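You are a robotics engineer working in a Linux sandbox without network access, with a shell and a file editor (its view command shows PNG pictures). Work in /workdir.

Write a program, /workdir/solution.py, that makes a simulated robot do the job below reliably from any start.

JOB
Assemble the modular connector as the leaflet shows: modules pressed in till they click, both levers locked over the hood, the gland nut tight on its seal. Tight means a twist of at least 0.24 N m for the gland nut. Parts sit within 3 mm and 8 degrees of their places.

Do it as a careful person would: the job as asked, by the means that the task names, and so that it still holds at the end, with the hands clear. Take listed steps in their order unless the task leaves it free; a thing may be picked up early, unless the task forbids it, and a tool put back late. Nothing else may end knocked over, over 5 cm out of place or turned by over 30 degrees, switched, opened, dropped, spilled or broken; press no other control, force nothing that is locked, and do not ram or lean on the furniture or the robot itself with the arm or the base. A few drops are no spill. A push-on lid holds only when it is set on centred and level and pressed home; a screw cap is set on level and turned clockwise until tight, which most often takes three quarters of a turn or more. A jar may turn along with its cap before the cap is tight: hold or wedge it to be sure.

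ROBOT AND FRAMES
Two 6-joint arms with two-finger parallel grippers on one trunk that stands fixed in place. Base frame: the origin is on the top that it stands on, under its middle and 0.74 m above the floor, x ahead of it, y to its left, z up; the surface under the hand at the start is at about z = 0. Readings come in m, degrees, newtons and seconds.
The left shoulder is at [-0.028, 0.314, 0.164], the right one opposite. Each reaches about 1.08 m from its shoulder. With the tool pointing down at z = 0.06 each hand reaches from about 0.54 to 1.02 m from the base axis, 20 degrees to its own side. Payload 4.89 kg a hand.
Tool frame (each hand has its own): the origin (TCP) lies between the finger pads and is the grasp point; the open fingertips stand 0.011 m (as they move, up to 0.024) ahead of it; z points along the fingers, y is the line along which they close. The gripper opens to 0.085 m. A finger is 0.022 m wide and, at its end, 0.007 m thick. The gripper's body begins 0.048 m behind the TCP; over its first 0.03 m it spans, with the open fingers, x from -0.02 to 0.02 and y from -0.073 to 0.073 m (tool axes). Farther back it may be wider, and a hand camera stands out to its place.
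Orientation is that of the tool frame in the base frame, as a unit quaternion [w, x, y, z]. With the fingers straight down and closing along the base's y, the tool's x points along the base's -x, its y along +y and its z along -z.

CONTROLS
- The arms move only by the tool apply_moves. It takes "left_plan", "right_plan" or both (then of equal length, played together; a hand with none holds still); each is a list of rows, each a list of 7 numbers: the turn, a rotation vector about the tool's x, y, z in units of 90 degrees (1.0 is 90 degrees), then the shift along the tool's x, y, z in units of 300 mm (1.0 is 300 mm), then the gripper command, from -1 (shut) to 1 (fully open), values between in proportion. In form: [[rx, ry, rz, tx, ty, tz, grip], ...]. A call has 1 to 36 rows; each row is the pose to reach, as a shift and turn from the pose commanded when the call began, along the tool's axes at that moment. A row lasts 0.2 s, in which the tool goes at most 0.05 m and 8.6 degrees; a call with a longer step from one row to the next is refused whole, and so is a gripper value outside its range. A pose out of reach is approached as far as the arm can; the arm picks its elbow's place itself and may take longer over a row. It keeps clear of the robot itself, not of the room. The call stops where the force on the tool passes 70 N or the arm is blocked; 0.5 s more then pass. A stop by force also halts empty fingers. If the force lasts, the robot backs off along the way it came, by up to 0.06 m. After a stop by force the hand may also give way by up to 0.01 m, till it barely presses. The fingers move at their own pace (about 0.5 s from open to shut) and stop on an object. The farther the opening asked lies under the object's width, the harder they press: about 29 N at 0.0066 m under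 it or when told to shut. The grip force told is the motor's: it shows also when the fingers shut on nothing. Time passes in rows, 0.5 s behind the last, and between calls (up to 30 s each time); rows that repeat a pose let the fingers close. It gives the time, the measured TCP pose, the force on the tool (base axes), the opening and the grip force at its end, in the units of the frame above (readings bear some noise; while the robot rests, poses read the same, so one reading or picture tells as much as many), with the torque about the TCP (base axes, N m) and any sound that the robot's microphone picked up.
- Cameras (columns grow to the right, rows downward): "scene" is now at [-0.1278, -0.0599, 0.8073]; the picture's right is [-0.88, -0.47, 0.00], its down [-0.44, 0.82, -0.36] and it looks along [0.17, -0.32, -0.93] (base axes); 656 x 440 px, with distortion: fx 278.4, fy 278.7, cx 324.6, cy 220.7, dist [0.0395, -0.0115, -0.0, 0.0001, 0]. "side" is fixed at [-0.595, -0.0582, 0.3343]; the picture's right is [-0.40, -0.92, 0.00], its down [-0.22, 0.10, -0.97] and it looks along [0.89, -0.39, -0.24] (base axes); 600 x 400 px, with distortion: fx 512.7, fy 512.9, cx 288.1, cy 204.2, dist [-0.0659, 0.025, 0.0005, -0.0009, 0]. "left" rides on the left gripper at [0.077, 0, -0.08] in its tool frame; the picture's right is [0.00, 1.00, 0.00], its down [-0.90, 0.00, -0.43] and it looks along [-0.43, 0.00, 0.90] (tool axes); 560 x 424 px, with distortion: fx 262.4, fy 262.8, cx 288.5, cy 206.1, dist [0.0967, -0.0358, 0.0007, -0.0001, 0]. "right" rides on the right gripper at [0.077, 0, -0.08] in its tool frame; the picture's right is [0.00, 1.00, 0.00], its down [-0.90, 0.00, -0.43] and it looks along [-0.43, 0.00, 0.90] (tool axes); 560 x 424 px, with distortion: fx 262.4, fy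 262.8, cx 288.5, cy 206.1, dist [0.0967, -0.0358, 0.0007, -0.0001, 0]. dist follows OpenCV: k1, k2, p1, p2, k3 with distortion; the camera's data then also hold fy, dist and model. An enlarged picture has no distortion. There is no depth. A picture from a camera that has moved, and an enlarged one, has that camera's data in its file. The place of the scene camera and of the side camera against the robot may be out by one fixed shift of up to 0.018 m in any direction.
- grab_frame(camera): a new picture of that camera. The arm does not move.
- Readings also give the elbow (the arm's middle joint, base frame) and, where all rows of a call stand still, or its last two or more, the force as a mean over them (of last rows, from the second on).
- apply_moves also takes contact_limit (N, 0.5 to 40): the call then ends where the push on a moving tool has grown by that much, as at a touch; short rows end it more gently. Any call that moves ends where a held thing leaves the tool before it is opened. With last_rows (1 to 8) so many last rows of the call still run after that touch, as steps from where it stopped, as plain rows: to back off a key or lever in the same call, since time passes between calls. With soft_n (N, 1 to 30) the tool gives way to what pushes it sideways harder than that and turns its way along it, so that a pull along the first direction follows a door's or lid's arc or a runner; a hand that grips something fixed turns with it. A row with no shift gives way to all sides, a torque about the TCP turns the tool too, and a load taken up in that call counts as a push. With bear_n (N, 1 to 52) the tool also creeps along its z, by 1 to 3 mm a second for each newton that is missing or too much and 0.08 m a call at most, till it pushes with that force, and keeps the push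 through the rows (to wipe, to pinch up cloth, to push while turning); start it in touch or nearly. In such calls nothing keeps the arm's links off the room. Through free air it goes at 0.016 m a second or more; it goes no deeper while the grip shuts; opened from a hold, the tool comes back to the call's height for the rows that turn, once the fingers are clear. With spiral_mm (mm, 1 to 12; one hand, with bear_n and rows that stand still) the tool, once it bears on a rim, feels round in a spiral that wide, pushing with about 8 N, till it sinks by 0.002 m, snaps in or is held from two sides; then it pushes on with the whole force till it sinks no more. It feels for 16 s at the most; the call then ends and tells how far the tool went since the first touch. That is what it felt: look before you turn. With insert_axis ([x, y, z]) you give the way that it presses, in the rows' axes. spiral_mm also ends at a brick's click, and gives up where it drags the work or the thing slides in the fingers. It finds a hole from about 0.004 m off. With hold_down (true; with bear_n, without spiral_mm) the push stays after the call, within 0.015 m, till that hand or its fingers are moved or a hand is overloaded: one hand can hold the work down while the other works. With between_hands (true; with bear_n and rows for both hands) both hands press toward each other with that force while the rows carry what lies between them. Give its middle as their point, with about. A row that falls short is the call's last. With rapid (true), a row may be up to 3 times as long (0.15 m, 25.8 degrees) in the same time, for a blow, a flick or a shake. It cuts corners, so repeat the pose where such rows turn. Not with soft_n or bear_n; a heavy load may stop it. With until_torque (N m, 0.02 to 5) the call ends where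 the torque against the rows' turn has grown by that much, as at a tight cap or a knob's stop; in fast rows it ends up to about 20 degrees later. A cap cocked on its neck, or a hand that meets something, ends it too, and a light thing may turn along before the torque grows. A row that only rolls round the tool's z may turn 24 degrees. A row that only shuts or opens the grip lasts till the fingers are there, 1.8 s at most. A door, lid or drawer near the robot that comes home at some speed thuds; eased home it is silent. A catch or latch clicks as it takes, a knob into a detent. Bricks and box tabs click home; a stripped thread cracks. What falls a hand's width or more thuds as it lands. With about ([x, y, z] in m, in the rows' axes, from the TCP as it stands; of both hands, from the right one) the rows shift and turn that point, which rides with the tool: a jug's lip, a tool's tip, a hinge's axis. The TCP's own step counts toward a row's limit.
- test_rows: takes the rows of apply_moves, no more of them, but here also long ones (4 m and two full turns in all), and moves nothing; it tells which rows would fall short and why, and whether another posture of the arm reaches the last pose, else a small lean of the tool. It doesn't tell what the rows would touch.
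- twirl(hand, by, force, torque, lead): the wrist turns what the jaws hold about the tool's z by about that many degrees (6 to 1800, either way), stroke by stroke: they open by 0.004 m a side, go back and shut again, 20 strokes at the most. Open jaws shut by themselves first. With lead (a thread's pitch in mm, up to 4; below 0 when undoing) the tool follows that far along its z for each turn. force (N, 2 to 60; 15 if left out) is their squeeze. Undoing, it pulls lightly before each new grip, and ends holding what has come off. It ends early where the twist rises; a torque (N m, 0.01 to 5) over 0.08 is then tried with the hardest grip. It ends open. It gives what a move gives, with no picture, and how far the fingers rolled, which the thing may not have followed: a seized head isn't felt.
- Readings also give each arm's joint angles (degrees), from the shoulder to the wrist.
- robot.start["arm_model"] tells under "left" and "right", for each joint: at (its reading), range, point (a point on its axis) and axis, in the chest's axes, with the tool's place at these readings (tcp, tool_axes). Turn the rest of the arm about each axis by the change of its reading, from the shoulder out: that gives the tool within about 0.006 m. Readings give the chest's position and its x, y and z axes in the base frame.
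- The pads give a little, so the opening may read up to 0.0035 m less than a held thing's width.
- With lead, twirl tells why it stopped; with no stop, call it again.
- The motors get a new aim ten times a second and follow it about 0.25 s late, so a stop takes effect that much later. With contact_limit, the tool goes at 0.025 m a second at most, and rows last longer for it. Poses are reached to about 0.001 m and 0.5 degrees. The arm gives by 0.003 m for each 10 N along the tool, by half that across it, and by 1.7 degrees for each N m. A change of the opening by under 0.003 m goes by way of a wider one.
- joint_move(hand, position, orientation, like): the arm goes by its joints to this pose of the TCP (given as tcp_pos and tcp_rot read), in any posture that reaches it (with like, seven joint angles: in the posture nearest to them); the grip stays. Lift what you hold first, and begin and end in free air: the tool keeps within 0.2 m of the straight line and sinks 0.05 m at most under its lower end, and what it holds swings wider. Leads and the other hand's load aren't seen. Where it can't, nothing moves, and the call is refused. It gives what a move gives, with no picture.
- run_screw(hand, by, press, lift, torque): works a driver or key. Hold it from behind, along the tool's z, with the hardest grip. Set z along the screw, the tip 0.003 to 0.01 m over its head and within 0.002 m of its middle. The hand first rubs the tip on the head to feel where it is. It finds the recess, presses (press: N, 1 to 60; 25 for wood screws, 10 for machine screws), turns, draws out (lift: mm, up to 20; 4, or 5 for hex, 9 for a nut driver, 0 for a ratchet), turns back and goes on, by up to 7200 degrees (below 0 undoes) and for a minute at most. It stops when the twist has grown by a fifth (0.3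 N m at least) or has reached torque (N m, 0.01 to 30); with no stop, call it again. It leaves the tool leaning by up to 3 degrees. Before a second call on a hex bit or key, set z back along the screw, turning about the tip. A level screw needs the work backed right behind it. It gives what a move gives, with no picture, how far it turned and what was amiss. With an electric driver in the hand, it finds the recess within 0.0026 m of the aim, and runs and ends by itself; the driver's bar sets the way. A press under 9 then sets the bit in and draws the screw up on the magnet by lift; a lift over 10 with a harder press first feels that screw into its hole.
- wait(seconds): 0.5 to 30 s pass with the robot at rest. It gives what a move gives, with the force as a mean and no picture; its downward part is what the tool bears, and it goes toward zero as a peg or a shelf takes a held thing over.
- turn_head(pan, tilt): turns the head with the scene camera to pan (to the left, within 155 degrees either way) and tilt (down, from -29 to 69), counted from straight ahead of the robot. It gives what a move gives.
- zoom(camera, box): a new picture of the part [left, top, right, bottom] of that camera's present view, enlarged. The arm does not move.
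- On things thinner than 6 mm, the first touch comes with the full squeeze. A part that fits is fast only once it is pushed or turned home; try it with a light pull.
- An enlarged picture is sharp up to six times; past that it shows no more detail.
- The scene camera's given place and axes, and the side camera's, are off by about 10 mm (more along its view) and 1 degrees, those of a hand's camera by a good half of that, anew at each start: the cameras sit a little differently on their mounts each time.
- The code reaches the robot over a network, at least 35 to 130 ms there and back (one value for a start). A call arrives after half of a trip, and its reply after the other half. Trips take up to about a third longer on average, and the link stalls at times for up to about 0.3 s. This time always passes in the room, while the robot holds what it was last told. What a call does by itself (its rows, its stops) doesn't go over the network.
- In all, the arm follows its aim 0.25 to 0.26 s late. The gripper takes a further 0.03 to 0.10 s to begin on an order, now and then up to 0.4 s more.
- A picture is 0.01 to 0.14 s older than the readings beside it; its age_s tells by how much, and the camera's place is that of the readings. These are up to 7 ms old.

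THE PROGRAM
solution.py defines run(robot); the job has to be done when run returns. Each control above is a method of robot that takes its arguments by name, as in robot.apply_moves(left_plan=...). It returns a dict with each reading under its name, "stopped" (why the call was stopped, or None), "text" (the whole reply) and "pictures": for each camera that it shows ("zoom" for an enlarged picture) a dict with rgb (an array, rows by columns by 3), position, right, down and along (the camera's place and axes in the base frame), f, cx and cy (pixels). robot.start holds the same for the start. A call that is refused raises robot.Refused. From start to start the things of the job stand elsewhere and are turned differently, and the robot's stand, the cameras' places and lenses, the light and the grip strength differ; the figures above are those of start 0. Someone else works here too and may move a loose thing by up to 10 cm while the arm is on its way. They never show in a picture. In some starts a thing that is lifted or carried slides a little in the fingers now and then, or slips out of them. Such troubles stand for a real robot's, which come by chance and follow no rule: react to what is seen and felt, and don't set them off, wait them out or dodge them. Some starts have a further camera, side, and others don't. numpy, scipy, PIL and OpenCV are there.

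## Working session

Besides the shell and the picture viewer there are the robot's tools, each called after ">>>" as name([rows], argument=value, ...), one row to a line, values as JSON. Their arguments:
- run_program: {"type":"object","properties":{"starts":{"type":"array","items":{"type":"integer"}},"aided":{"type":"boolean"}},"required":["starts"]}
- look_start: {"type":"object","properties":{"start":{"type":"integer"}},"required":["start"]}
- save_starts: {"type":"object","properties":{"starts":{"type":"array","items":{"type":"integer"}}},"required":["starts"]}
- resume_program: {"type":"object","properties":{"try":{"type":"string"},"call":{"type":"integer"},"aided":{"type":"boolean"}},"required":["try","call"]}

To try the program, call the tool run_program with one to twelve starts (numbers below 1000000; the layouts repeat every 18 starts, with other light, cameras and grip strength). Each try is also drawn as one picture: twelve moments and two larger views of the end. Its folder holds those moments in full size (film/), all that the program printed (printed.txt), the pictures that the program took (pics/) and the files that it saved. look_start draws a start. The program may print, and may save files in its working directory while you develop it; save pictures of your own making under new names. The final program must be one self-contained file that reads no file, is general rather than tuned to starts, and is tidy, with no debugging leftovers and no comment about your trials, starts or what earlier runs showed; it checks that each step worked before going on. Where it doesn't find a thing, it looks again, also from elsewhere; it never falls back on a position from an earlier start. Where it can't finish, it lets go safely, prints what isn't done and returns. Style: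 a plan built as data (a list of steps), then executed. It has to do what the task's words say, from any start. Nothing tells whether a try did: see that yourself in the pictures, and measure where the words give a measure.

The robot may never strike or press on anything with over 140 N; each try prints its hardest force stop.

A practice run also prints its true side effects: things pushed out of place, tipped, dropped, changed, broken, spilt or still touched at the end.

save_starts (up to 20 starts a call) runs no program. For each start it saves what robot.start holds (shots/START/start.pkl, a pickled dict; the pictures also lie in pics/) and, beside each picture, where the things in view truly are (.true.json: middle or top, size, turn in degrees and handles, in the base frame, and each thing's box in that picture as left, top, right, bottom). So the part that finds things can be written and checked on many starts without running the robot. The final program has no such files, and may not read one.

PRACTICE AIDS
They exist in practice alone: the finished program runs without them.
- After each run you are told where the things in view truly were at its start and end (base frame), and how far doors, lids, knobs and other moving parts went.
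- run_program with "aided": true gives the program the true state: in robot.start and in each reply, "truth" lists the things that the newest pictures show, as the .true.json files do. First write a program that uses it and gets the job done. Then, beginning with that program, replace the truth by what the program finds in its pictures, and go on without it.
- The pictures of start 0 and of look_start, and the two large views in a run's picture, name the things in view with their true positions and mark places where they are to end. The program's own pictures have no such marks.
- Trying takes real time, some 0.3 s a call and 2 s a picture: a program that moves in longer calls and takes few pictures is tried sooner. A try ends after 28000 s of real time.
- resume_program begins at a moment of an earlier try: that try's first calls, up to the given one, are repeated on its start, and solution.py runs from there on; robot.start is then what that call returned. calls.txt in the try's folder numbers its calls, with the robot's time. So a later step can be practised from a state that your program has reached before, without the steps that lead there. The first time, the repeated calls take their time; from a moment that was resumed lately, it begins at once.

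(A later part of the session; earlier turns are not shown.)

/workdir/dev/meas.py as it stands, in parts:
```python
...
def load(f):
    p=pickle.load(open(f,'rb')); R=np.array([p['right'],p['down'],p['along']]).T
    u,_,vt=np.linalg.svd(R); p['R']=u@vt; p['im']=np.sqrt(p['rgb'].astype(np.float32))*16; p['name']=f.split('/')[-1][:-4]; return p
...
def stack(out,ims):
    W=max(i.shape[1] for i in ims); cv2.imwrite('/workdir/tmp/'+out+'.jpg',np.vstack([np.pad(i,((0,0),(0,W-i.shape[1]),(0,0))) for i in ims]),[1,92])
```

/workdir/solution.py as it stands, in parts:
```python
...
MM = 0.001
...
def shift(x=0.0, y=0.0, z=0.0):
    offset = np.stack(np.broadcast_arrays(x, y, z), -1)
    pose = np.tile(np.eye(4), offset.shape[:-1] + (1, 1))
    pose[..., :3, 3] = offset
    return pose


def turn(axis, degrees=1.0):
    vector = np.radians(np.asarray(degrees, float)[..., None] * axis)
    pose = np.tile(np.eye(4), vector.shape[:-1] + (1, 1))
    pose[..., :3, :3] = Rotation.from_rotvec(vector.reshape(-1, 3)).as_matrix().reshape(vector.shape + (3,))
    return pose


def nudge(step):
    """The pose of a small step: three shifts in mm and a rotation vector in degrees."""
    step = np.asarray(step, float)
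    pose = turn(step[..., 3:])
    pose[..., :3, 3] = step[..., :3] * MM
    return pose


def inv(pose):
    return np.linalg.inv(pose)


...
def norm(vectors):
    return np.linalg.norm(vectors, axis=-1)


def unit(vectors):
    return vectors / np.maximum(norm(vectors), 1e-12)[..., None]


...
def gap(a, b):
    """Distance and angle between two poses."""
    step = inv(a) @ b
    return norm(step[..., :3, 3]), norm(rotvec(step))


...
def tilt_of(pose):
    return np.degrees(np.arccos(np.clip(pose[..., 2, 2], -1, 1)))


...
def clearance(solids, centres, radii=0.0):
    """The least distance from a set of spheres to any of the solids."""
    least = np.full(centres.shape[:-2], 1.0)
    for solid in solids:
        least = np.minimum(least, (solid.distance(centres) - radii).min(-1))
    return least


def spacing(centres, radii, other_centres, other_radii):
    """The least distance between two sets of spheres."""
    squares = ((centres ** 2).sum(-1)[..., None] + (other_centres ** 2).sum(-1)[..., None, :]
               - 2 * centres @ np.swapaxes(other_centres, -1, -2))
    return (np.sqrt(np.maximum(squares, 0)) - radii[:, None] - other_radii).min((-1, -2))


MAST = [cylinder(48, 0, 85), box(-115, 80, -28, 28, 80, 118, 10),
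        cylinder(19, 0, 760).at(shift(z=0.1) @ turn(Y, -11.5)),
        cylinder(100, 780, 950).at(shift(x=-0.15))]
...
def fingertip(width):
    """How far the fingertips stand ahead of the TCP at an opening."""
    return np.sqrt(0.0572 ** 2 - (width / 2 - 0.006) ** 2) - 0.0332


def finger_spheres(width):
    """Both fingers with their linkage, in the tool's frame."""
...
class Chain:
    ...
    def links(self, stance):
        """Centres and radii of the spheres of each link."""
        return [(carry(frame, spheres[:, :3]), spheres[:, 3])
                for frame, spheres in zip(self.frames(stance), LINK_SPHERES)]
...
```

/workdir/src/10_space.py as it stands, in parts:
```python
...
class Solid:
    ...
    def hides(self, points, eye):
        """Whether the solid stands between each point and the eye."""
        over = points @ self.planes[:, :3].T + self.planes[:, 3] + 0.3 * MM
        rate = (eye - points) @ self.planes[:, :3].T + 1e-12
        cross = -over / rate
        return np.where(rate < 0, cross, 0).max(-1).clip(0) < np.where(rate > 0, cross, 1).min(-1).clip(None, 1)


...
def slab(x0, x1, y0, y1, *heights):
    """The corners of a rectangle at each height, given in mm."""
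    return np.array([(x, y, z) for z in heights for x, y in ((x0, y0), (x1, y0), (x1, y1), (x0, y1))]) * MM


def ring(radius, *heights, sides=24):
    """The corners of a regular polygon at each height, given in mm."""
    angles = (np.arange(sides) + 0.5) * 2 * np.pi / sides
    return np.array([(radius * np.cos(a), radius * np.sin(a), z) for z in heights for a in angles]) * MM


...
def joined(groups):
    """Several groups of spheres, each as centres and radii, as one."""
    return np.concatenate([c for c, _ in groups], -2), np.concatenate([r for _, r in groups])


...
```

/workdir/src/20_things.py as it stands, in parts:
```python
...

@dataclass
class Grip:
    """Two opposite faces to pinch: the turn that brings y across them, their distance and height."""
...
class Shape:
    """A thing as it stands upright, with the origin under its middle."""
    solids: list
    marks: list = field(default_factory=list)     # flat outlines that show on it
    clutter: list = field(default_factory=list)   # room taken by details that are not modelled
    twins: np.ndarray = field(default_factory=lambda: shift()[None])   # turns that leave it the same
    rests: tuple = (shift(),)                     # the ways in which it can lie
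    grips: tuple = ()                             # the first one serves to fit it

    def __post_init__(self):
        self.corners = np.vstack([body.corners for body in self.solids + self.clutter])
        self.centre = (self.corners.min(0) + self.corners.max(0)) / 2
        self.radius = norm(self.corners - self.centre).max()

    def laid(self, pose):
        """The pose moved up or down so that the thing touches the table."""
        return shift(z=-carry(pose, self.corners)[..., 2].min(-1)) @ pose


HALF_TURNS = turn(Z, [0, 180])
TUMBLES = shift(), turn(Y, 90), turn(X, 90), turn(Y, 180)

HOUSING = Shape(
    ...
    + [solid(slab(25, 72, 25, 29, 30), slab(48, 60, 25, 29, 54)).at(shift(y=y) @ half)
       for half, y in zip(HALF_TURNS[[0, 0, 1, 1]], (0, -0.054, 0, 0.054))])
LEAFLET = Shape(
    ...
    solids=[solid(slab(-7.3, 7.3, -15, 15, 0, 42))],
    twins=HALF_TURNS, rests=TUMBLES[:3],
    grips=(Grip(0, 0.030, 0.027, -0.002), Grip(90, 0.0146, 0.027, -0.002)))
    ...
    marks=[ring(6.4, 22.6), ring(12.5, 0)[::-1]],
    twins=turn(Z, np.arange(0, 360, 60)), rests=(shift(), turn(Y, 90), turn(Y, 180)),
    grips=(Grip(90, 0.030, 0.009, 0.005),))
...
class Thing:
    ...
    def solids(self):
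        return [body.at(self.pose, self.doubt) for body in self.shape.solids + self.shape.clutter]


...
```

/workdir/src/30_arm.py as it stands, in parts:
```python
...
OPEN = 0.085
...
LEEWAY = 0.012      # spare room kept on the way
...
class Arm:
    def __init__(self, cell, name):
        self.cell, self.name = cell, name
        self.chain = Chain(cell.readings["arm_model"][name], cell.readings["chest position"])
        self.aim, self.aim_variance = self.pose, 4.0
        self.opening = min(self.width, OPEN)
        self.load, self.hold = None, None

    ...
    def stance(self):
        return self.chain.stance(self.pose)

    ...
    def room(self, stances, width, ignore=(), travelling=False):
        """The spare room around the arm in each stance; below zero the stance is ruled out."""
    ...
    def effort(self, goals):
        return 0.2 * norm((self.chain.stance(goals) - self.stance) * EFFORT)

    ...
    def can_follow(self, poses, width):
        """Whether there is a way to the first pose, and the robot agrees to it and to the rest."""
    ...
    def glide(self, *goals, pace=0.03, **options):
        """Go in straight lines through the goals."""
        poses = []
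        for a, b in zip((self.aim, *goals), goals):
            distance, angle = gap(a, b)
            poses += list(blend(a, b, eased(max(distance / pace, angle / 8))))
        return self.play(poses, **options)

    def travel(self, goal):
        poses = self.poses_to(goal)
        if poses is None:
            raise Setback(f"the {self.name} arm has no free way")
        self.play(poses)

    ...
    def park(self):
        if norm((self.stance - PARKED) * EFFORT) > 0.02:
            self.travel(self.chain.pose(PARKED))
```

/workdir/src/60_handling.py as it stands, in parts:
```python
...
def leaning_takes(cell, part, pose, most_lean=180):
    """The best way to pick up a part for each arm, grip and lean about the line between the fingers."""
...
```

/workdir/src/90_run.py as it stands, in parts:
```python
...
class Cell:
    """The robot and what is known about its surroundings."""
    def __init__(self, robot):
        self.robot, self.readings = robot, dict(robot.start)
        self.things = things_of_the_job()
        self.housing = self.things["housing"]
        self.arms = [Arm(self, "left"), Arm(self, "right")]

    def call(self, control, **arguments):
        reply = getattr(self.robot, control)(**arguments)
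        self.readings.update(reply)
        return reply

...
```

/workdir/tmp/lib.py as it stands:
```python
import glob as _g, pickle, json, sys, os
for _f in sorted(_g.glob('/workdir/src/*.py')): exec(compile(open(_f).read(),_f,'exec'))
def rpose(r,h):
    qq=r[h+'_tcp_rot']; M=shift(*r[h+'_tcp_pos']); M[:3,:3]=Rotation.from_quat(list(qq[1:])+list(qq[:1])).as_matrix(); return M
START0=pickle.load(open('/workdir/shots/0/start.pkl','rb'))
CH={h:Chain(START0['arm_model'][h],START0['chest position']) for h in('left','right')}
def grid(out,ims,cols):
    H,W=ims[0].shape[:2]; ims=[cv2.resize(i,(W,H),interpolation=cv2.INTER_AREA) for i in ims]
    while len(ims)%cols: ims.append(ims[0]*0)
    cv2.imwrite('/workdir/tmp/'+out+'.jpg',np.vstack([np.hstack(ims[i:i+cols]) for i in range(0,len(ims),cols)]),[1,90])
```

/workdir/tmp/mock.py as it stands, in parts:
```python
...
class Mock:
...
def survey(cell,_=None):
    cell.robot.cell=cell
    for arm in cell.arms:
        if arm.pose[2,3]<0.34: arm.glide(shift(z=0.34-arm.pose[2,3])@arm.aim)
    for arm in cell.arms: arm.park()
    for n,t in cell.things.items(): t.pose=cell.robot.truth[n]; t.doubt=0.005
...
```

View /workdir/tmp/a.jpg

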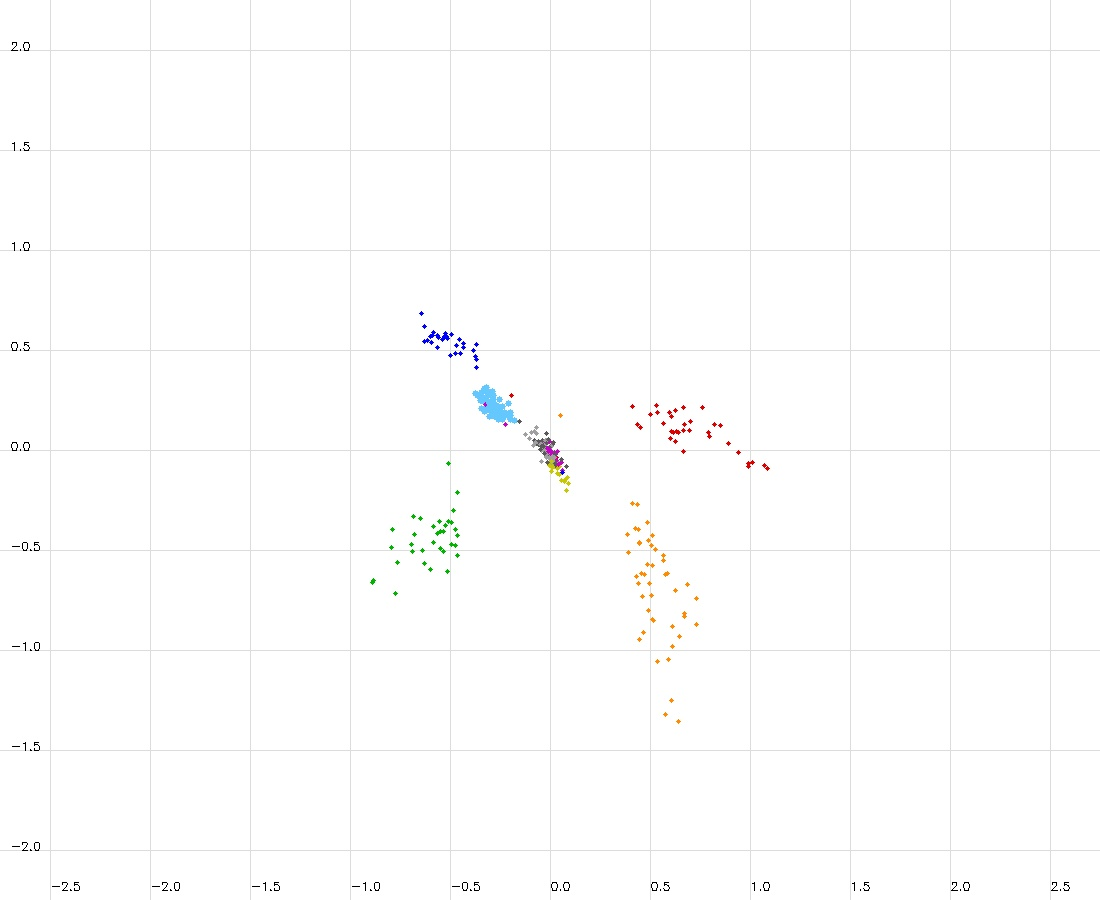

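```bash
cd /workdir; cat > src/40_vision.py <<'EOF'


# ---------------------------------------------------------------- pictures, and fitting shapes to them

HAND_MOUNT = shift(0.077, 0, -0.08) @ turn(Y, -25.466) @ turn(Z, 90)
ON_TABLE = np.array([30, 30, 0, 0, 0, 30])      # how far a fit may move a pose, as in nudge
ANYHOW = np.array([30, 30, 30, 30, 30, 30])
MOUNT_ERROR = np.array([6, 6, 6, 1, 1, 1])


def ramp(values, low, high):
    return np.clip((values - low) / (high - low), 0, 1)


def pixels_of(image, places):
    """The image's nearest pixel at each place."""
    columns = np.rint(places[..., 0]).clip(0, image.shape[1] - 1).astype(int)
    return image[np.rint(places[..., 1]).clip(0, image.shape[0] - 1).astype(int), columns]


class Camera:
    def __init__(self, name, picture):
        self.name, self.f = name, picture["f"]
        self.centre, self.size = np.array([picture["cx"], picture["cy"]]), np.array(picture["rgb"].shape[1::-1])
        self.error, self.calibrated = np.zeros(6), False
        self.table_hue = np.array([-0.29, 0.22], np.float32)

    def box(self, point, zoom):
        """The part of the picture to enlarge so as to see a point, given in the camera's frame."""
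        half = self.size / 2 / zoom
        middle = np.clip(self.centre + self.f * point[:2] / point[2], half, self.size - half)
        return np.r_[middle - half, middle + half].round(1).tolist()


class View:
    """A picture without distortion, and where it was taken from."""

    def __init__(self, camera, nominal_pose, picture):
        self.camera, self.nominal_pose = camera, nominal_pose
        self.rgb, self.f, self.centre = picture["rgb"], picture["f"], np.array([picture["cx"], picture["cy"]]) - 0.5
        smooth = cv2.GaussianBlur(self.rgb.astype(np.float32), (0, 0), 0.9)
        self.light = smooth.max(2)
        self.slope = self.strongest_slope(16 * np.sqrt(smooth))
        self.tints = self.colour_maps(np.log(smooth + 8))
        self.cover = np.full(self.light.shape, 9, np.float32)     # the depth of what is known to be in the way

    @staticmethod
    def strongest_slope(image):
        slopes = np.stack([cv2.Scharr(image, -1, 1, 0), cv2.Scharr(image, -1, 0, 1)], -1) / 32
        return np.take_along_axis(slopes, (slopes ** 2).sum(-1).argmax(2)[..., None, None], 2)[:, :, 0]

    def colour_maps(self, logs):
        """How well each pixel has each colour; the table's blue serves as the white balance."""
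        hues = logs[..., [0, 2]] - logs[..., [1]]
        for spread in (0.18, 0.1, 0.06):
            table = hues[::4, ::4][norm(hues[::4, ::4] - self.camera.table_hue) < spread]
            if len(table) > self.light.size / 100:
                self.camera.table_hue = np.median(table, 0).clip([-0.42, 0.12], [-0.17, 0.36]).astype(np.float32)
        red, blue = np.moveaxis(hues - self.camera.table_hue, -1, 0)
        warmth, purple = red - blue, red + blue
        span = float(self.camera.table_hue[1] - self.camera.table_hue[0])
        tints = {"blue": ramp(blue, 0.1, 0.22) * ramp(-warmth, 0.15, 0.35),
                 "green": ramp(-purple, 0.3, 0.6) * ramp(-red, -0.15, 0.0),
                 "red": ramp(purple, 0.3, 0.6) * ramp(red, 0.4, 0.6),
                 "orange": ramp(warmth, 0.85, 1.2) * ramp(-purple, -0.45, -0.25) * ramp(red, 0.4, 0.5),
                 "yellow": ramp(warmth, 0.7, 0.95) * ramp(-red, -0.55, -0.45) * ramp(red, 0.1, 0.2),
                 "table": ramp(-np.hypot(red, blue), -0.16, -0.1)}
        vivid = np.maximum(ramp(abs(purple), 0.25, 0.4), ramp(warmth - span, 0.4, 0.6))
        return dict(tints, grey=ramp(warmth / span, 0.2, 0.5) * (1 - vivid))

    @property
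    def pose(self):
        return self.nominal_pose @ nudge(self.camera.error)

    def project(self, points):
        """Pixel places of points in the camera's frame."""
        return points[..., :2] / np.maximum(points[..., 2:], 0.01) * self.f + self.centre

    def shows(self, points):
        places = self.project(points)
        inside = (places[..., 0] > 2) & (places[..., 0] < self.light.shape[1] - 3)
        inside &= (places[..., 1] > 2) & (places[..., 1] < self.light.shape[0] - 3)
        return inside & (pixels_of(self.cover, places) > points[..., 2])

    def hide_behind(self, outlines, margin):
        """Mark what lies behind these convex sets of points as not to be seen."""
        self.cover[:] = 9
        to_camera = inv(self.pose)
        for points in sorted((carry(to_camera, points) for points in outlines), key=lambda p: -p[:, 2].mean()):
            if points[:, 2].min() > 0.03:
                depth = float(points[:, 2].mean())
                hull = cv2.convexHull(self.project(points).round().astype(np.int32))
                cv2.fillConvexPoly(self.cover, hull, depth)
                cv2.polylines(self.cover, [hull], True, depth, int(2 * margin * self.f / depth) + 1)

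    def share(self, points, colour, counted=True):
        """The share of the points in sight that have the colour, and the share that is in sight."""
        seen = self.shows(points) & counted
        tint = pixels_of(self.tints[colour], self.project(points))
        total = np.broadcast_to(counted, seen.shape).sum(-1)
        return (tint * seen).sum(-1) / seen.sum(-1).clip(1), seen.sum(-1) / total.clip(1)


def colour_score(view, thing, poses, margin):
    """How well a patch of the thing's colour fills its silhouette, and no more, at each pose."""
    shape, seen_as = thing.shape, inv(view.pose) @ poses
    score, in_sight = view.share(carry(seen_as, shape.core), thing.colour)
    if len(shape.label):
        score = (score + view.share(carry(seen_as, shape.label), "yellow")[0]) / 2
    score *= ramp(in_sight, 0.2, 0.6)
    hopeful = np.flatnonzero(score > 0.55)
    spill = np.ones(len(poses))
    for batch in np.array_split(hopeful, len(hopeful) // 2000 + 1):
        points, outward, on_outline, _ = shape.hull_edges.seen_from(inv(seen_as[batch])[:, None, :3, 3])
        around, in_sight = view.share(carry(seen_as[batch], points + margin * outward), thing.colour, on_outline)
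        spill[batch] = 1 - (1 - around) * ramp(in_sight, 0, 0.6)
    return score - 0.6 * spill


@dataclass
class Match:
    """Points on a shape's edges, and the edges in a picture that go with them."""
    view: View
    points: np.ndarray
    places: np.ndarray
    normals: np.ndarray
    weights: np.ndarray
    misses: np.ndarray
    marked: np.ndarray


def match_edges(view, thing, pose, reach):
    """For each edge point in sight, the best edge in the picture within reach across it."""
    shape, seen_as = thing.shape, inv(view.pose) @ pose
    eye = inv(seen_as)[:3, 3]
    points, outward, on_outline, on_crease = shape.edges.seen_from(eye)
    kept = np.flatnonzero((on_outline | on_crease) & view.shows(carry(seen_as, points)))
    for body in shape.solids + shape.clutter:
        kept = kept[~body.hides(points[kept], eye)]
    if len(kept) < 12:
        return None
    points = points[kept]
    places, ahead, outside = view.project(carry(seen_as, points + MM * np.stack(
        [0 * points, shape.edges.along[kept], outward[kept]])))
    normals = unit(ahead - places)[:, ::-1] * [1, -1]
    normals *= np.where((normals * (outside - places)).sum(1) < 0, -1, 1)[:, None]
    reach = max(reach * view.f / norm(eye - shape.centre), 2)
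    steps = np.linspace(-reach, reach, 2 * int(reach * 1.5) + 3)
    lines = places[:, None] + normals[:, None] * steps[:, None]
    slopes = cv2.remap(view.slope, lines.astype(np.float32), None, cv2.INTER_CUBIC)
    across = abs((slopes * normals[:, None]).sum(-1))
    merit = ramp(across, 0.8, 2) * across / (across + 3) * ramp(across / (norm(slopes) + 1e-6), 0.8, 0.93)
    merit *= view.shows(np.dstack([(lines - view.centre) / view.f, np.ones(merit.shape)])
                        * carry(seen_as, points)[:, None, 2:])
    merit[:, 1:-1] *= (across[:, 1:-1] >= across[:, 2:]) & (across[:, 1:-1] > across[:, :-2])
    inner, outer = (pixels_of(view.tints[thing.colour], lines + side * normals[:, None]) for side in (-2.5, 2.5))
    liking = merit * (1 + 1.5 * on_outline[kept, None] * (inner - outer).clip(0)) * np.exp(-(steps / reach) ** 2)
    rows, best = np.arange(len(kept)), liking[:, 1:-1].argmax(1) + 1
    before, peak, after = (across[rows, best + k] for k in (-1, 0, 1))
    between = (0.5 * (after - before) / np.maximum(2 * peak - before - after, 1e-6)).clip(-0.5, 0.5)
    misses = steps[best] + between * (steps[1] - steps[0])
    return Match(view, points, places + normals * misses[:, None], normals, merit[rows, best], misses,
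                 shape.edges.marked[kept])


def fit(views, thing, pose, freedom, reach=0.004, axes=None, first_poses=None):
    """Move a pose until the thing's edges lie on those in the pictures.

    With a first pose for each view, the camera's mounting error is fitted along with it.
    """
    camera = views[0].camera
    frame = shift(*carry(pose, thing.shape.centre[None])[0]) if axes is None else axes
    spread = np.r_[freedom, MOUNT_ERROR * bool(first_poses)]
    state, local = np.r_[np.zeros(6), camera.error], inv(frame) @ pose
    for shrink in (1, 0.8, 0.55, 0.35, 0.25):
        poses = first_poses if first_poses and shrink == 1 else [pose] * len(views)
        matches = [m for v, p in zip(views, poses) if (m := match_edges(v, thing, p, reach * shrink))]
        for _ in range(4 if first_poses else 2) if matches else ():
            probes = state + 0.01 * np.eye(13, 12, -1)
            misses = np.hstack([
                ((m.view.project(carry(inv(m.view.nominal_pose @ nudge(probes[:, 6:])) @ frame @ nudge(probes[:, :6])
                                       @ local, m.points)) - m.places) * m.normals).sum(-1) for m in matches])
            weights = np.concatenate([m.weights for m in matches])
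            scale = max(0.5, 1.5 * np.median(np.r_[abs(misses[0])[weights > 0], 0]))
            weights = weights / (scale ** 2 + misses[0] ** 2)
            jacobian = (misses[1:] - misses[0]) / 0.01 * spread[:, None]
            pull = jacobian * weights @ misses[0] + state / np.where(spread > 0, spread, np.inf)
            state = state - spread * np.linalg.solve(jacobian * weights @ jacobian.T + np.eye(12), pull)
        pose, camera.error = frame @ nudge(state[:6]) @ local, state[6:]
    return pose


def edge_score(view, thing, pose, marks_only=False):
    """The share of the thing's edges in sight that the picture bears out."""
    match = match_edges(view, thing, pose, 0.001)
    if match is None:
        return 0.0
    tolerance = max(1.2, 0.0006 * view.f / gap(view.pose, pose)[0])
    borne_out = (ramp(match.weights, 0, 0.25) * (abs(match.misses) < tolerance))[match.marked | (not marks_only)]
    return borne_out.sum() / max(len(borne_out), 8)


def quality(views, thing, pose):
    return np.mean([0.6 * edge_score(view, thing, pose) + 0.4 * colour_score(view, thing, pose[None], 0.003)[0].clip(0)
                    for view in views])


def search(view, thing, places, heights=(0,), count=5, freedom=ON_TABLE):
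    """The likeliest poses of a thing that rests at one of the places, as (quality, pose), the best first."""
    shape = thing.shape
    step = shape.step
    found = []
    for rest, height in itertools.product(shape.rests, heights):
        rest = shape.laid(rest @ shift(*-shape.centre))
        middles = np.c_[places, np.full(len(places), height + carry(rest, shape.centre[None])[0, 2])]
        spots = places[view.share(carry(inv(view.pose), middles[:, None] + ring(6, 0, sides=4)), thing.colour)[0] > 0.4]
        span = 360 / len(shape.twins) if tilt_of(rest) % 180 == 0 else 360
        yaws = np.linspace(0, span, int(np.ceil(np.radians(span) * shape.radius / step / 1.5)), endpoint=False)
        poses = (shift(*spots.T, height)[:, None] @ turn(Z, yaws) @ rest).reshape(-1, 4, 4)
        scores = colour_score(view, thing, poses, step)
        for _ in range(count):
            if len(scores) and scores.max() > 0.15:
                best = poses[scores.argmax()]
                found.append((scores.max(), best))
                alike = np.min([abs(poses - best @ twin)[:, :3, :3].max((1, 2)) for twin in shape.twins], 0) < 0.35
                scores[alike & (norm((poses - best)[:, :3, 3]) < 3 * step)] = 0
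    poses = [fit([view], thing, pose, freedom, 1.3 * step) for _, pose in sorted(found, key=lambda f: -f[0])[:2 * count]]
    return sorted(((quality([view], thing, pose), pose) for pose in poses), key=lambda f: -f[0])


def places_around(middle, distance, step):
    offsets = np.arange(-(distance // step), distance // step + 1) * step
    grid = np.stack(np.meshgrid(offsets, offsets), -1).reshape(-1, 2)
    return middle[:2] + grid[norm(grid) <= distance]
EOF
python3 - <<'EOF'
s=open('/workdir/src/20_things.py').read()
s=s.replace('''@dataclass
class Shape:''','''class Edges:
    """Points along the edges of convex solids and flat marks, each with the two faces that meet there."""

    def __init__(self, solids, marks, interval, bevel=0.0):
        lines = []
        for corners in solids:
            hull = ConvexHull(corners)
            for face, (triangle, neighbours) in enumerate(zip(hull.simplices, hull.neighbors)):
                lines += [(*corners[np.delete(triangle, k)], *hull.equations[[face, other], :3])
                          for k, other in enumerate(neighbours)
                          if other > face and hull.equations[face, :3] @ hull.equations[other, :3] < 0.999]
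        for mark in marks:
            normal = unit(np.cross(mark[1] - mark[0], mark[2] - mark[1]))
            lines += [(a, b, normal, normal) for a, b in zip(mark, np.roll(mark, -1, 0))]
        samples = []
        for a, b, left, right in lines:
            count = max(1, round(norm(b - a) / interval))
            samples += [(a + (b - a) * (k + 0.7) / (count + 0.4), unit(b - a), left, right) for k in range(count)]
        points, self.along, self.left, self.right = np.swapaxes(samples, 0, 1)
        cosine = (self.left * self.right).sum(1)
        self.marked, self.sharp = cosine > 0.9999, cosine < 0.7
        self.bevel = np.where(self.marked, 0, bevel)[:, None]
        self.points = points - self.bevel * (self.left + self.right) / (1 + cosine[:, None]).clip(0.5)

    def seen_from(self, eye):
        """The points, the way outward from each, and which are on the outline or on a crease in sight."""
        sight = eye - self.points
        left, right = (sight * self.left).sum(-1) > 0, (sight * self.right).sum(-1) > 0
        outward, middle = unit(np.cross(sight, self.along)), unit(self.left + self.right)
        outward *= np.sign((outward * middle).sum(-1, keepdims=True))
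        points = self.points + self.bevel * np.where((left != right)[..., None], outward, middle)
        return points, outward, left != right, left & right & (self.sharp | self.marked)


@dataclass
class Shape:''')
s=s.replace('''# the first one serves to fit it
''','''# the first one serves to fit it
    core: np.ndarray = None                       # points that show its colour; all through it if not given
    label: np.ndarray = ()                        # points on its yellow label
    bevel: float = 0.0
''')
s=s.replace('''self.centre).max()

''','''self.centre).max()
        self.step = float(np.clip(self.radius / 14, 0.003, 0.012))
        outlines = [body.corners for body in self.solids]
        self.edges = Edges(outlines, self.marks, self.radius / 14, self.bevel)
        self.hull_edges = Edges([np.vstack(outlines)], [], self.radius / 3)
        if self.core is None:
            shares = np.random.default_rng(0).dirichlet(np.full(len(outlines[0]), 1.5 / len(outlines[0])), 30)
            self.core = 0.9 * shares @ outlines[0] + 0.1 * outlines[0].mean(0)

''')
s=s.replace("(0, -0.054, 0, 0.054))])","(0, -0.054, 0, 0.054))],\n    label=slab(-66, -34, -48, -42, 10))")
s=s.replace("    twins=turn(Z, np.arange(0, 360, 60))","    core=np.vstack([ring(9, 22.6, sides=8), ring(12.5, 22.6, sides=12)]),\n    twins=turn(Z, np.arange(0, 360, 60))")
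s=s.replace("twins=HALF_TURNS, rests=TUMBLES[:3],","twins=HALF_TURNS, rests=TUMBLES[:3], bevel=0.001,")
open('/workdir/src/20_things.py','w').write(s)
s=open('/workdir/src/30_arm.py').read()
s=s.replace("        self.aim, self.aim_variance = self.pose, 4.0\n        self.opening","        self.camera = Camera(name, cell.readings[\"pictures\"][name])\n        self.aim, self.aim_variance = self.pose, 4.0\n        self.opening")
open('/workdir/src/30_arm.py','w').write(s)
s=open('/workdir/src/90_run.py').read()
s=s.replace('''Arm(self, "right")]
''','''Arm(self, "right")]
        self.camera = Camera("scene", self.readings["pictures"]["scene"])
''')
open('/workdir/src/90_run.py','w').write(s)
EOF
cat > src/50_looking.py <<'EOF'


# ---------------------------------------------------------------- looking for things

def robot_spheres(cell):
    groups = []
    for arm in cell.arms:
        fingers = finger_spheres(arm.width)
        groups += arm.chain.links(arm.stance) + [(carry(arm.pose, fingers[:, :3]), fingers[:, 3])]
    return joined(groups)


def robot_outlines(cell):
    """The robot as convex sets of points."""
    outlines = [body.corners for body in MAST[:2]]
    outlines.append(np.vstack([ring(19, 100), ring(19, 700) - 0.122 * X]))
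    for arm in cell.arms:
        for centres, radii in arm.chain.links(arm.stance):
            outlines += [np.maximum(centre + radius * BEVELS, [-9, -9, 0]) for centre, radius in zip(centres, radii)]
        for side in arm.pose @ HALF_TURNS @ shift(0, arm.width / 2, fingertip(arm.width)):
            outlines += [carry(side, slab(-11, 11, 0, 7.5, 0, -37.5)),
                         carry(side, np.vstack([slab(-11, 11, 7, 14, -20), slab(-19, 19, 2, 31, -42, -65)]))]
    return outlines


def mask_for(cell, view, thing, margin=0.001):
    """Keep the robot and the other things out of what the view is asked about this thing."""
    others = [body.corners for other in cell.things.values() if other is not thing and other.pose is not None
              for body in other.solids() if body.corners[:, 2].max() > 0.02]
    loads = [carry(arm.pose @ inv(arm.hold), arm.load.shape.corners)
             for arm in cell.arms if arm.load not in (None, thing)]
    view.hide_behind(view.robot + others + loads, margin)
    return view


def hand_view(cell, arm, middle, radius):
    """A picture from the hand's camera, enlarged to hold a ball of that radius."""
    nominal_pose = arm.pose @ HAND_MOUNT
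    point = carry(inv(nominal_pose), middle[None])[0]
    zoom = np.clip(arm.camera.size[1] / 2 / (arm.camera.f * radius / point[2]), 1, 5)
    picture = cell.robot.zoom(camera=arm.name, box=arm.camera.box(point, zoom))["pictures"]["zoom"]
    view = View(arm.camera, nominal_pose, picture)
    view.robot = robot_outlines(cell)
    return view


def scene_view(cell):
    """The whole bench from the head's camera, pieced together from enlarged pictures."""
    cell.call("turn_head", pan=0, tilt=69)
    camera, zoom = cell.camera, 2.6
    low, high = camera.centre - camera.f * np.array([0.92, 0.46]), camera.centre + camera.f * np.array([0.92, 0.7])
    low, high = np.maximum(low, 0), np.minimum(high, camera.size)
    tile = camera.size * ((high - low) / camera.size).max() * 0.52
    f, centre, size = camera.f * zoom, (camera.centre - low) * zoom, ((high - low) * zoom).astype(int)
    total, weight = 0, 1e-6
    for corner in itertools.product(*zip(low, high - tile)):
        picture = cell.robot.zoom(camera="scene", box=np.r_[corner, corner + tile].round(1).tolist())["pictures"]["zoom"]
        scale = f / picture["f"]
        warp = np.c_[scale * np.eye(2), centre - 0.5 - scale * np.array([picture["cx"] - 0.5, picture["cy"] - 0.5])]
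        fade = np.outer(*(np.bartlett(n + 2)[1:-1] for n in picture["rgb"].shape[:2]))
        total = total + cv2.warpAffine(picture["rgb"] * fade[..., None], warp, tuple(size))
        weight = weight + cv2.warpAffine(fade, warp, tuple(size))[..., None]
    pose = shift(*picture["position"])
    pose[:3, :3] = Rotation.from_matrix(np.c_[picture["right"], picture["down"], picture["along"]]).as_matrix()
    view = View(camera, pose, {"rgb": total / weight, "f": f, "cx": centre[0], "cy": centre[1]})
    view.robot = robot_outlines(cell)
    return view


def viewpoints(cell, arm, middle, radius, ignore, earlier=(), slant=25):
    """Tool poses from which the camera has a clear sight of a place, the best first."""
    nearest = 0.17 + 0.6 * radius
    yaws, leans, backs = (grid.ravel() for grid in np.meshgrid(np.arange(0, 360, 20), [5, 25, 45], [0, 0.07, 0.18]))
    eyes = shift(*middle) @ turn(Z, yaws) @ turn(X, 180 + leans) @ shift(z=-nearest - backs)
    tools = eyes @ inv(HAND_MOUNT)
    stances = arm.chain.stance(tools)
    usable = arm.room(stances, OPEN, travelling=True) > LEEWAY
    eyes, tools, stances = eyes[usable], tools[usable], stances[usable]
    if not len(tools):
        return tools
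    shares = np.linspace(0.1, 0.9, 12)
    cone = middle + shares[:, None] * (eyes[:, None, :3, 3] - middle), min(radius, 0.04) * (1 - shares)
    sight = np.min([clearance(cell.solids(ignore) + MAST, *cone), spacing(*cone, *joined(arm.chain.links(stances)[:4])),
                    spacing(*cone, *joined(arm.other.chain.links(arm.other.stance)))], 0)
    costs = arm.effort(tools) + abs(leans[usable] - slant) / 60 + 3 * backs[usable] + 80 * (0.003 - sight).clip(0)
    for view in earlier:
        costs += 1.5 * ramp(-gap(view.pose, eyes)[1], -100, 0) + ramp(eyes[:, :3, 2] @ view.pose[:3, 2], 0.8, 1)
    return tools[np.argsort(costs)]


def look_at(cell, arm, middle, radius, ignore=(), earlier=(), slant=25):
    """Bring the hand's camera to a new side of a place and take a picture; None if it can't get there."""
    arm.other.park()
    for tool in viewpoints(cell, arm, middle, radius, ignore, earlier, slant)[:6]:
        if arm.can_follow(tool[None], OPEN):
            arm.opening = OPEN
            arm.travel(tool)
            return hand_view(cell, arm, middle, radius)
    return None


def clear_the_view(cell):
    for arm in cell.arms:
        if cell.things["leaflet"].pose is None and arm.pose[2, 3] < 0.33:
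            arm.glide(shift(z=0.34 - arm.pose[2, 3]) @ arm.aim)
    for arm in sorted(cell.arms, key=lambda arm: arm.stance[0]):
        arm.park()
EOF
cat > dev/dev.py <<'EOF'


import sys, pickle, time, traceback
sys.stdout = open('log.txt', 'w', buffering=1)
np.set_printoptions(suppress=True, precision=3, linewidth=170)
NAMES = {'connector housing':'housing','connector hood':'hood','gland seal':'seal','gland nut':'nut','grey power module':'grey module','orange signal module':'orange module','green data module':'green module','blue air module':'blue module','leaflet':'leaflet','module board':'board'}
class Spy:
    def __init__(s, r):
        s.r, s.start, s.Refused, s.truth, s.n, s.t0, s.last = r, r.start, r.Refused, {}, 0, time.time(), dict(r.start); s.note(r.start)
    def note(s, rep):
        for t in rep.get('truth') or []: s.truth[NAMES.get(t['name'], t['name'])] = t
    def __getattr__(s, k):
        def f(**a):
            rep = getattr(s.r, k)(**a); s.n += 1; s.note(rep); s.last.update(rep)
            o = {k: v for k, v in a.items() if 'plan' not in k}
            if k == 'test_rows' and 'short' in rep['text']: print('   #', s.n, 'TEST', rep['text'][:200])
            if k == 'apply_moves' and (o or rep['stopped'] or rep.get('heard')):
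                h = 'left' if 'left_plan' in a else 'right'
                print('   #', s.n, h[0], o, rep[h+'_tcp_pos'], 'F', rep[h+'_contact_force'], 'M', rep[h+'_moment'], 'w', rep[h+'_grip_width'], rep[h+'_finger_force'], (rep['stopped'] or '')[:45], rep.get('heard') or '')
            return rep
        return f
def true_pose(t):
    if t['tilt'] > 45: return shift(*t['centre']) @ turn(Z, t['yaw']) @ turn(Y, 90) @ shift(z=-0.021)
    return shift(*t['centre'][:2], t['foot_top_z'][0]) @ turn(Z, t['yaw'])
def dump(cell, v, tag):
    n = '%03d_%s' % (cell.robot.n, tag.replace(' module', '')); v.tag = n
    cv2.imwrite(n + '.png', np.rint(v.rgb[:, :, ::-1]).astype(np.uint8))
    pickle.dump(dict(cam=v.camera.name, nominal=v.nominal_pose, f=v.f, cx=v.centre[0]+.5, cy=v.centre[1]+.5, truth=dict(cell.robot.truth), error=v.camera.error, hue=v.camera.table_hue,
        things={n: (t.pose, t.doubt, t.fitted) for n, t in cell.things.items()}, loads=[(a.load and a.load.name, a.hold) for a in cell.arms],
        read={k: x for k, x in cell.readings.items() if k not in ('pictures', 'text', 'truth')}), open(n + '.pkl', 'wb'))
EOF
cat > dev/collect.py <<'EOF'
def run(robot):
    cell = Cell(Spy(robot)); clear_the_view(cell); dump(cell, scene_view(cell), 'scene')
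    def sync():
        for n, t in cell.things.items():
            if n in cell.robot.truth: t.pose, t.doubt = true_pose(cell.robot.truth[n]), 0.005
    sync(); h = cell.housing
    arms = sorted(cell.arms, key=lambda a: -norm(a.chain.base[:2] - h.centre[:2])); done = set()
    for arm in arms:
        vs = []
        for k in range(4):
            v = look_at(cell, arm, h.centre, 0.13, [h], vs)
            if v: vs.append(v); dump(cell, v, 'housing')
        for n, t in cell.things.items():
            sync()
            if t.pose is None or not t.shape.grips or n in done: continue
            if arm is arms[0] and not any(k.arm is arm for k in leaning_takes(cell, t, t.pose)): continue
            vs = []; done.add(n)
            for k in range(2):
                v = look_at(cell, arm, t.centre, t.shape.radius + 0.03, [t], vs, 45 if tilt_of(t.pose) > 45 else 25)
                if v: vs.append(v); dump(cell, v, n)
    print(time.time() - cell.robot.t0, done)
EOF
cat src/*.py dev/dev.py dev/collect.py > solution.py; cd tmp; python3 mock.py 15; python3 - <<'EOF'
from mock import *
print(HAND_MOUNT.round(3))
m=Mock(3); cell=Cell(m); survey(cell)
for a in cell.arms:
    T=viewpoints(cell,a,cell.housing.centre,0.13,[cell.housing]); print(len(T),(180-tilt_of(T[:5])).round(),T[:3,:3,3].round(3))
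for n,t in cell.things.items(): print(n,len(t.shape.edges.points),len(t.shape.hull_edges.points),t.shape.step)
EOF
```

```text
15 the blue module cannot be reached cpu 1 sim 66 calls 17 l:green@0
[[ 0.    -0.903 -0.43   0.077]
 [ 1.     0.     0.     0.   ]
 [ 0.    -0.43   0.903 -0.08 ]
 [ 0.     0.     0.     1.   ]]
85 [50. 50. 50. 50. 50.] [[0.263 0.379 0.141]
 [0.284 0.354 0.141]
 [0.295 0.324 0.141]]
39 [50. 50. 50. 50. 50.] [[0.295 0.292 0.141]
 [0.282 0.215 0.205]
 [0.309 0.247 0.205]]
leaflet 160 40 0.012
housing 200 36 0.008212238875418736
board 148 36 0.00676915272182779
hood 418 114 0.004540211493770226
blue module 184 40 0.003
green module 184 40 0.003
orange module 184 40 0.003
grey module 184 40 0.003
seal 672 168 0.003
nut 558 108 0.003
```

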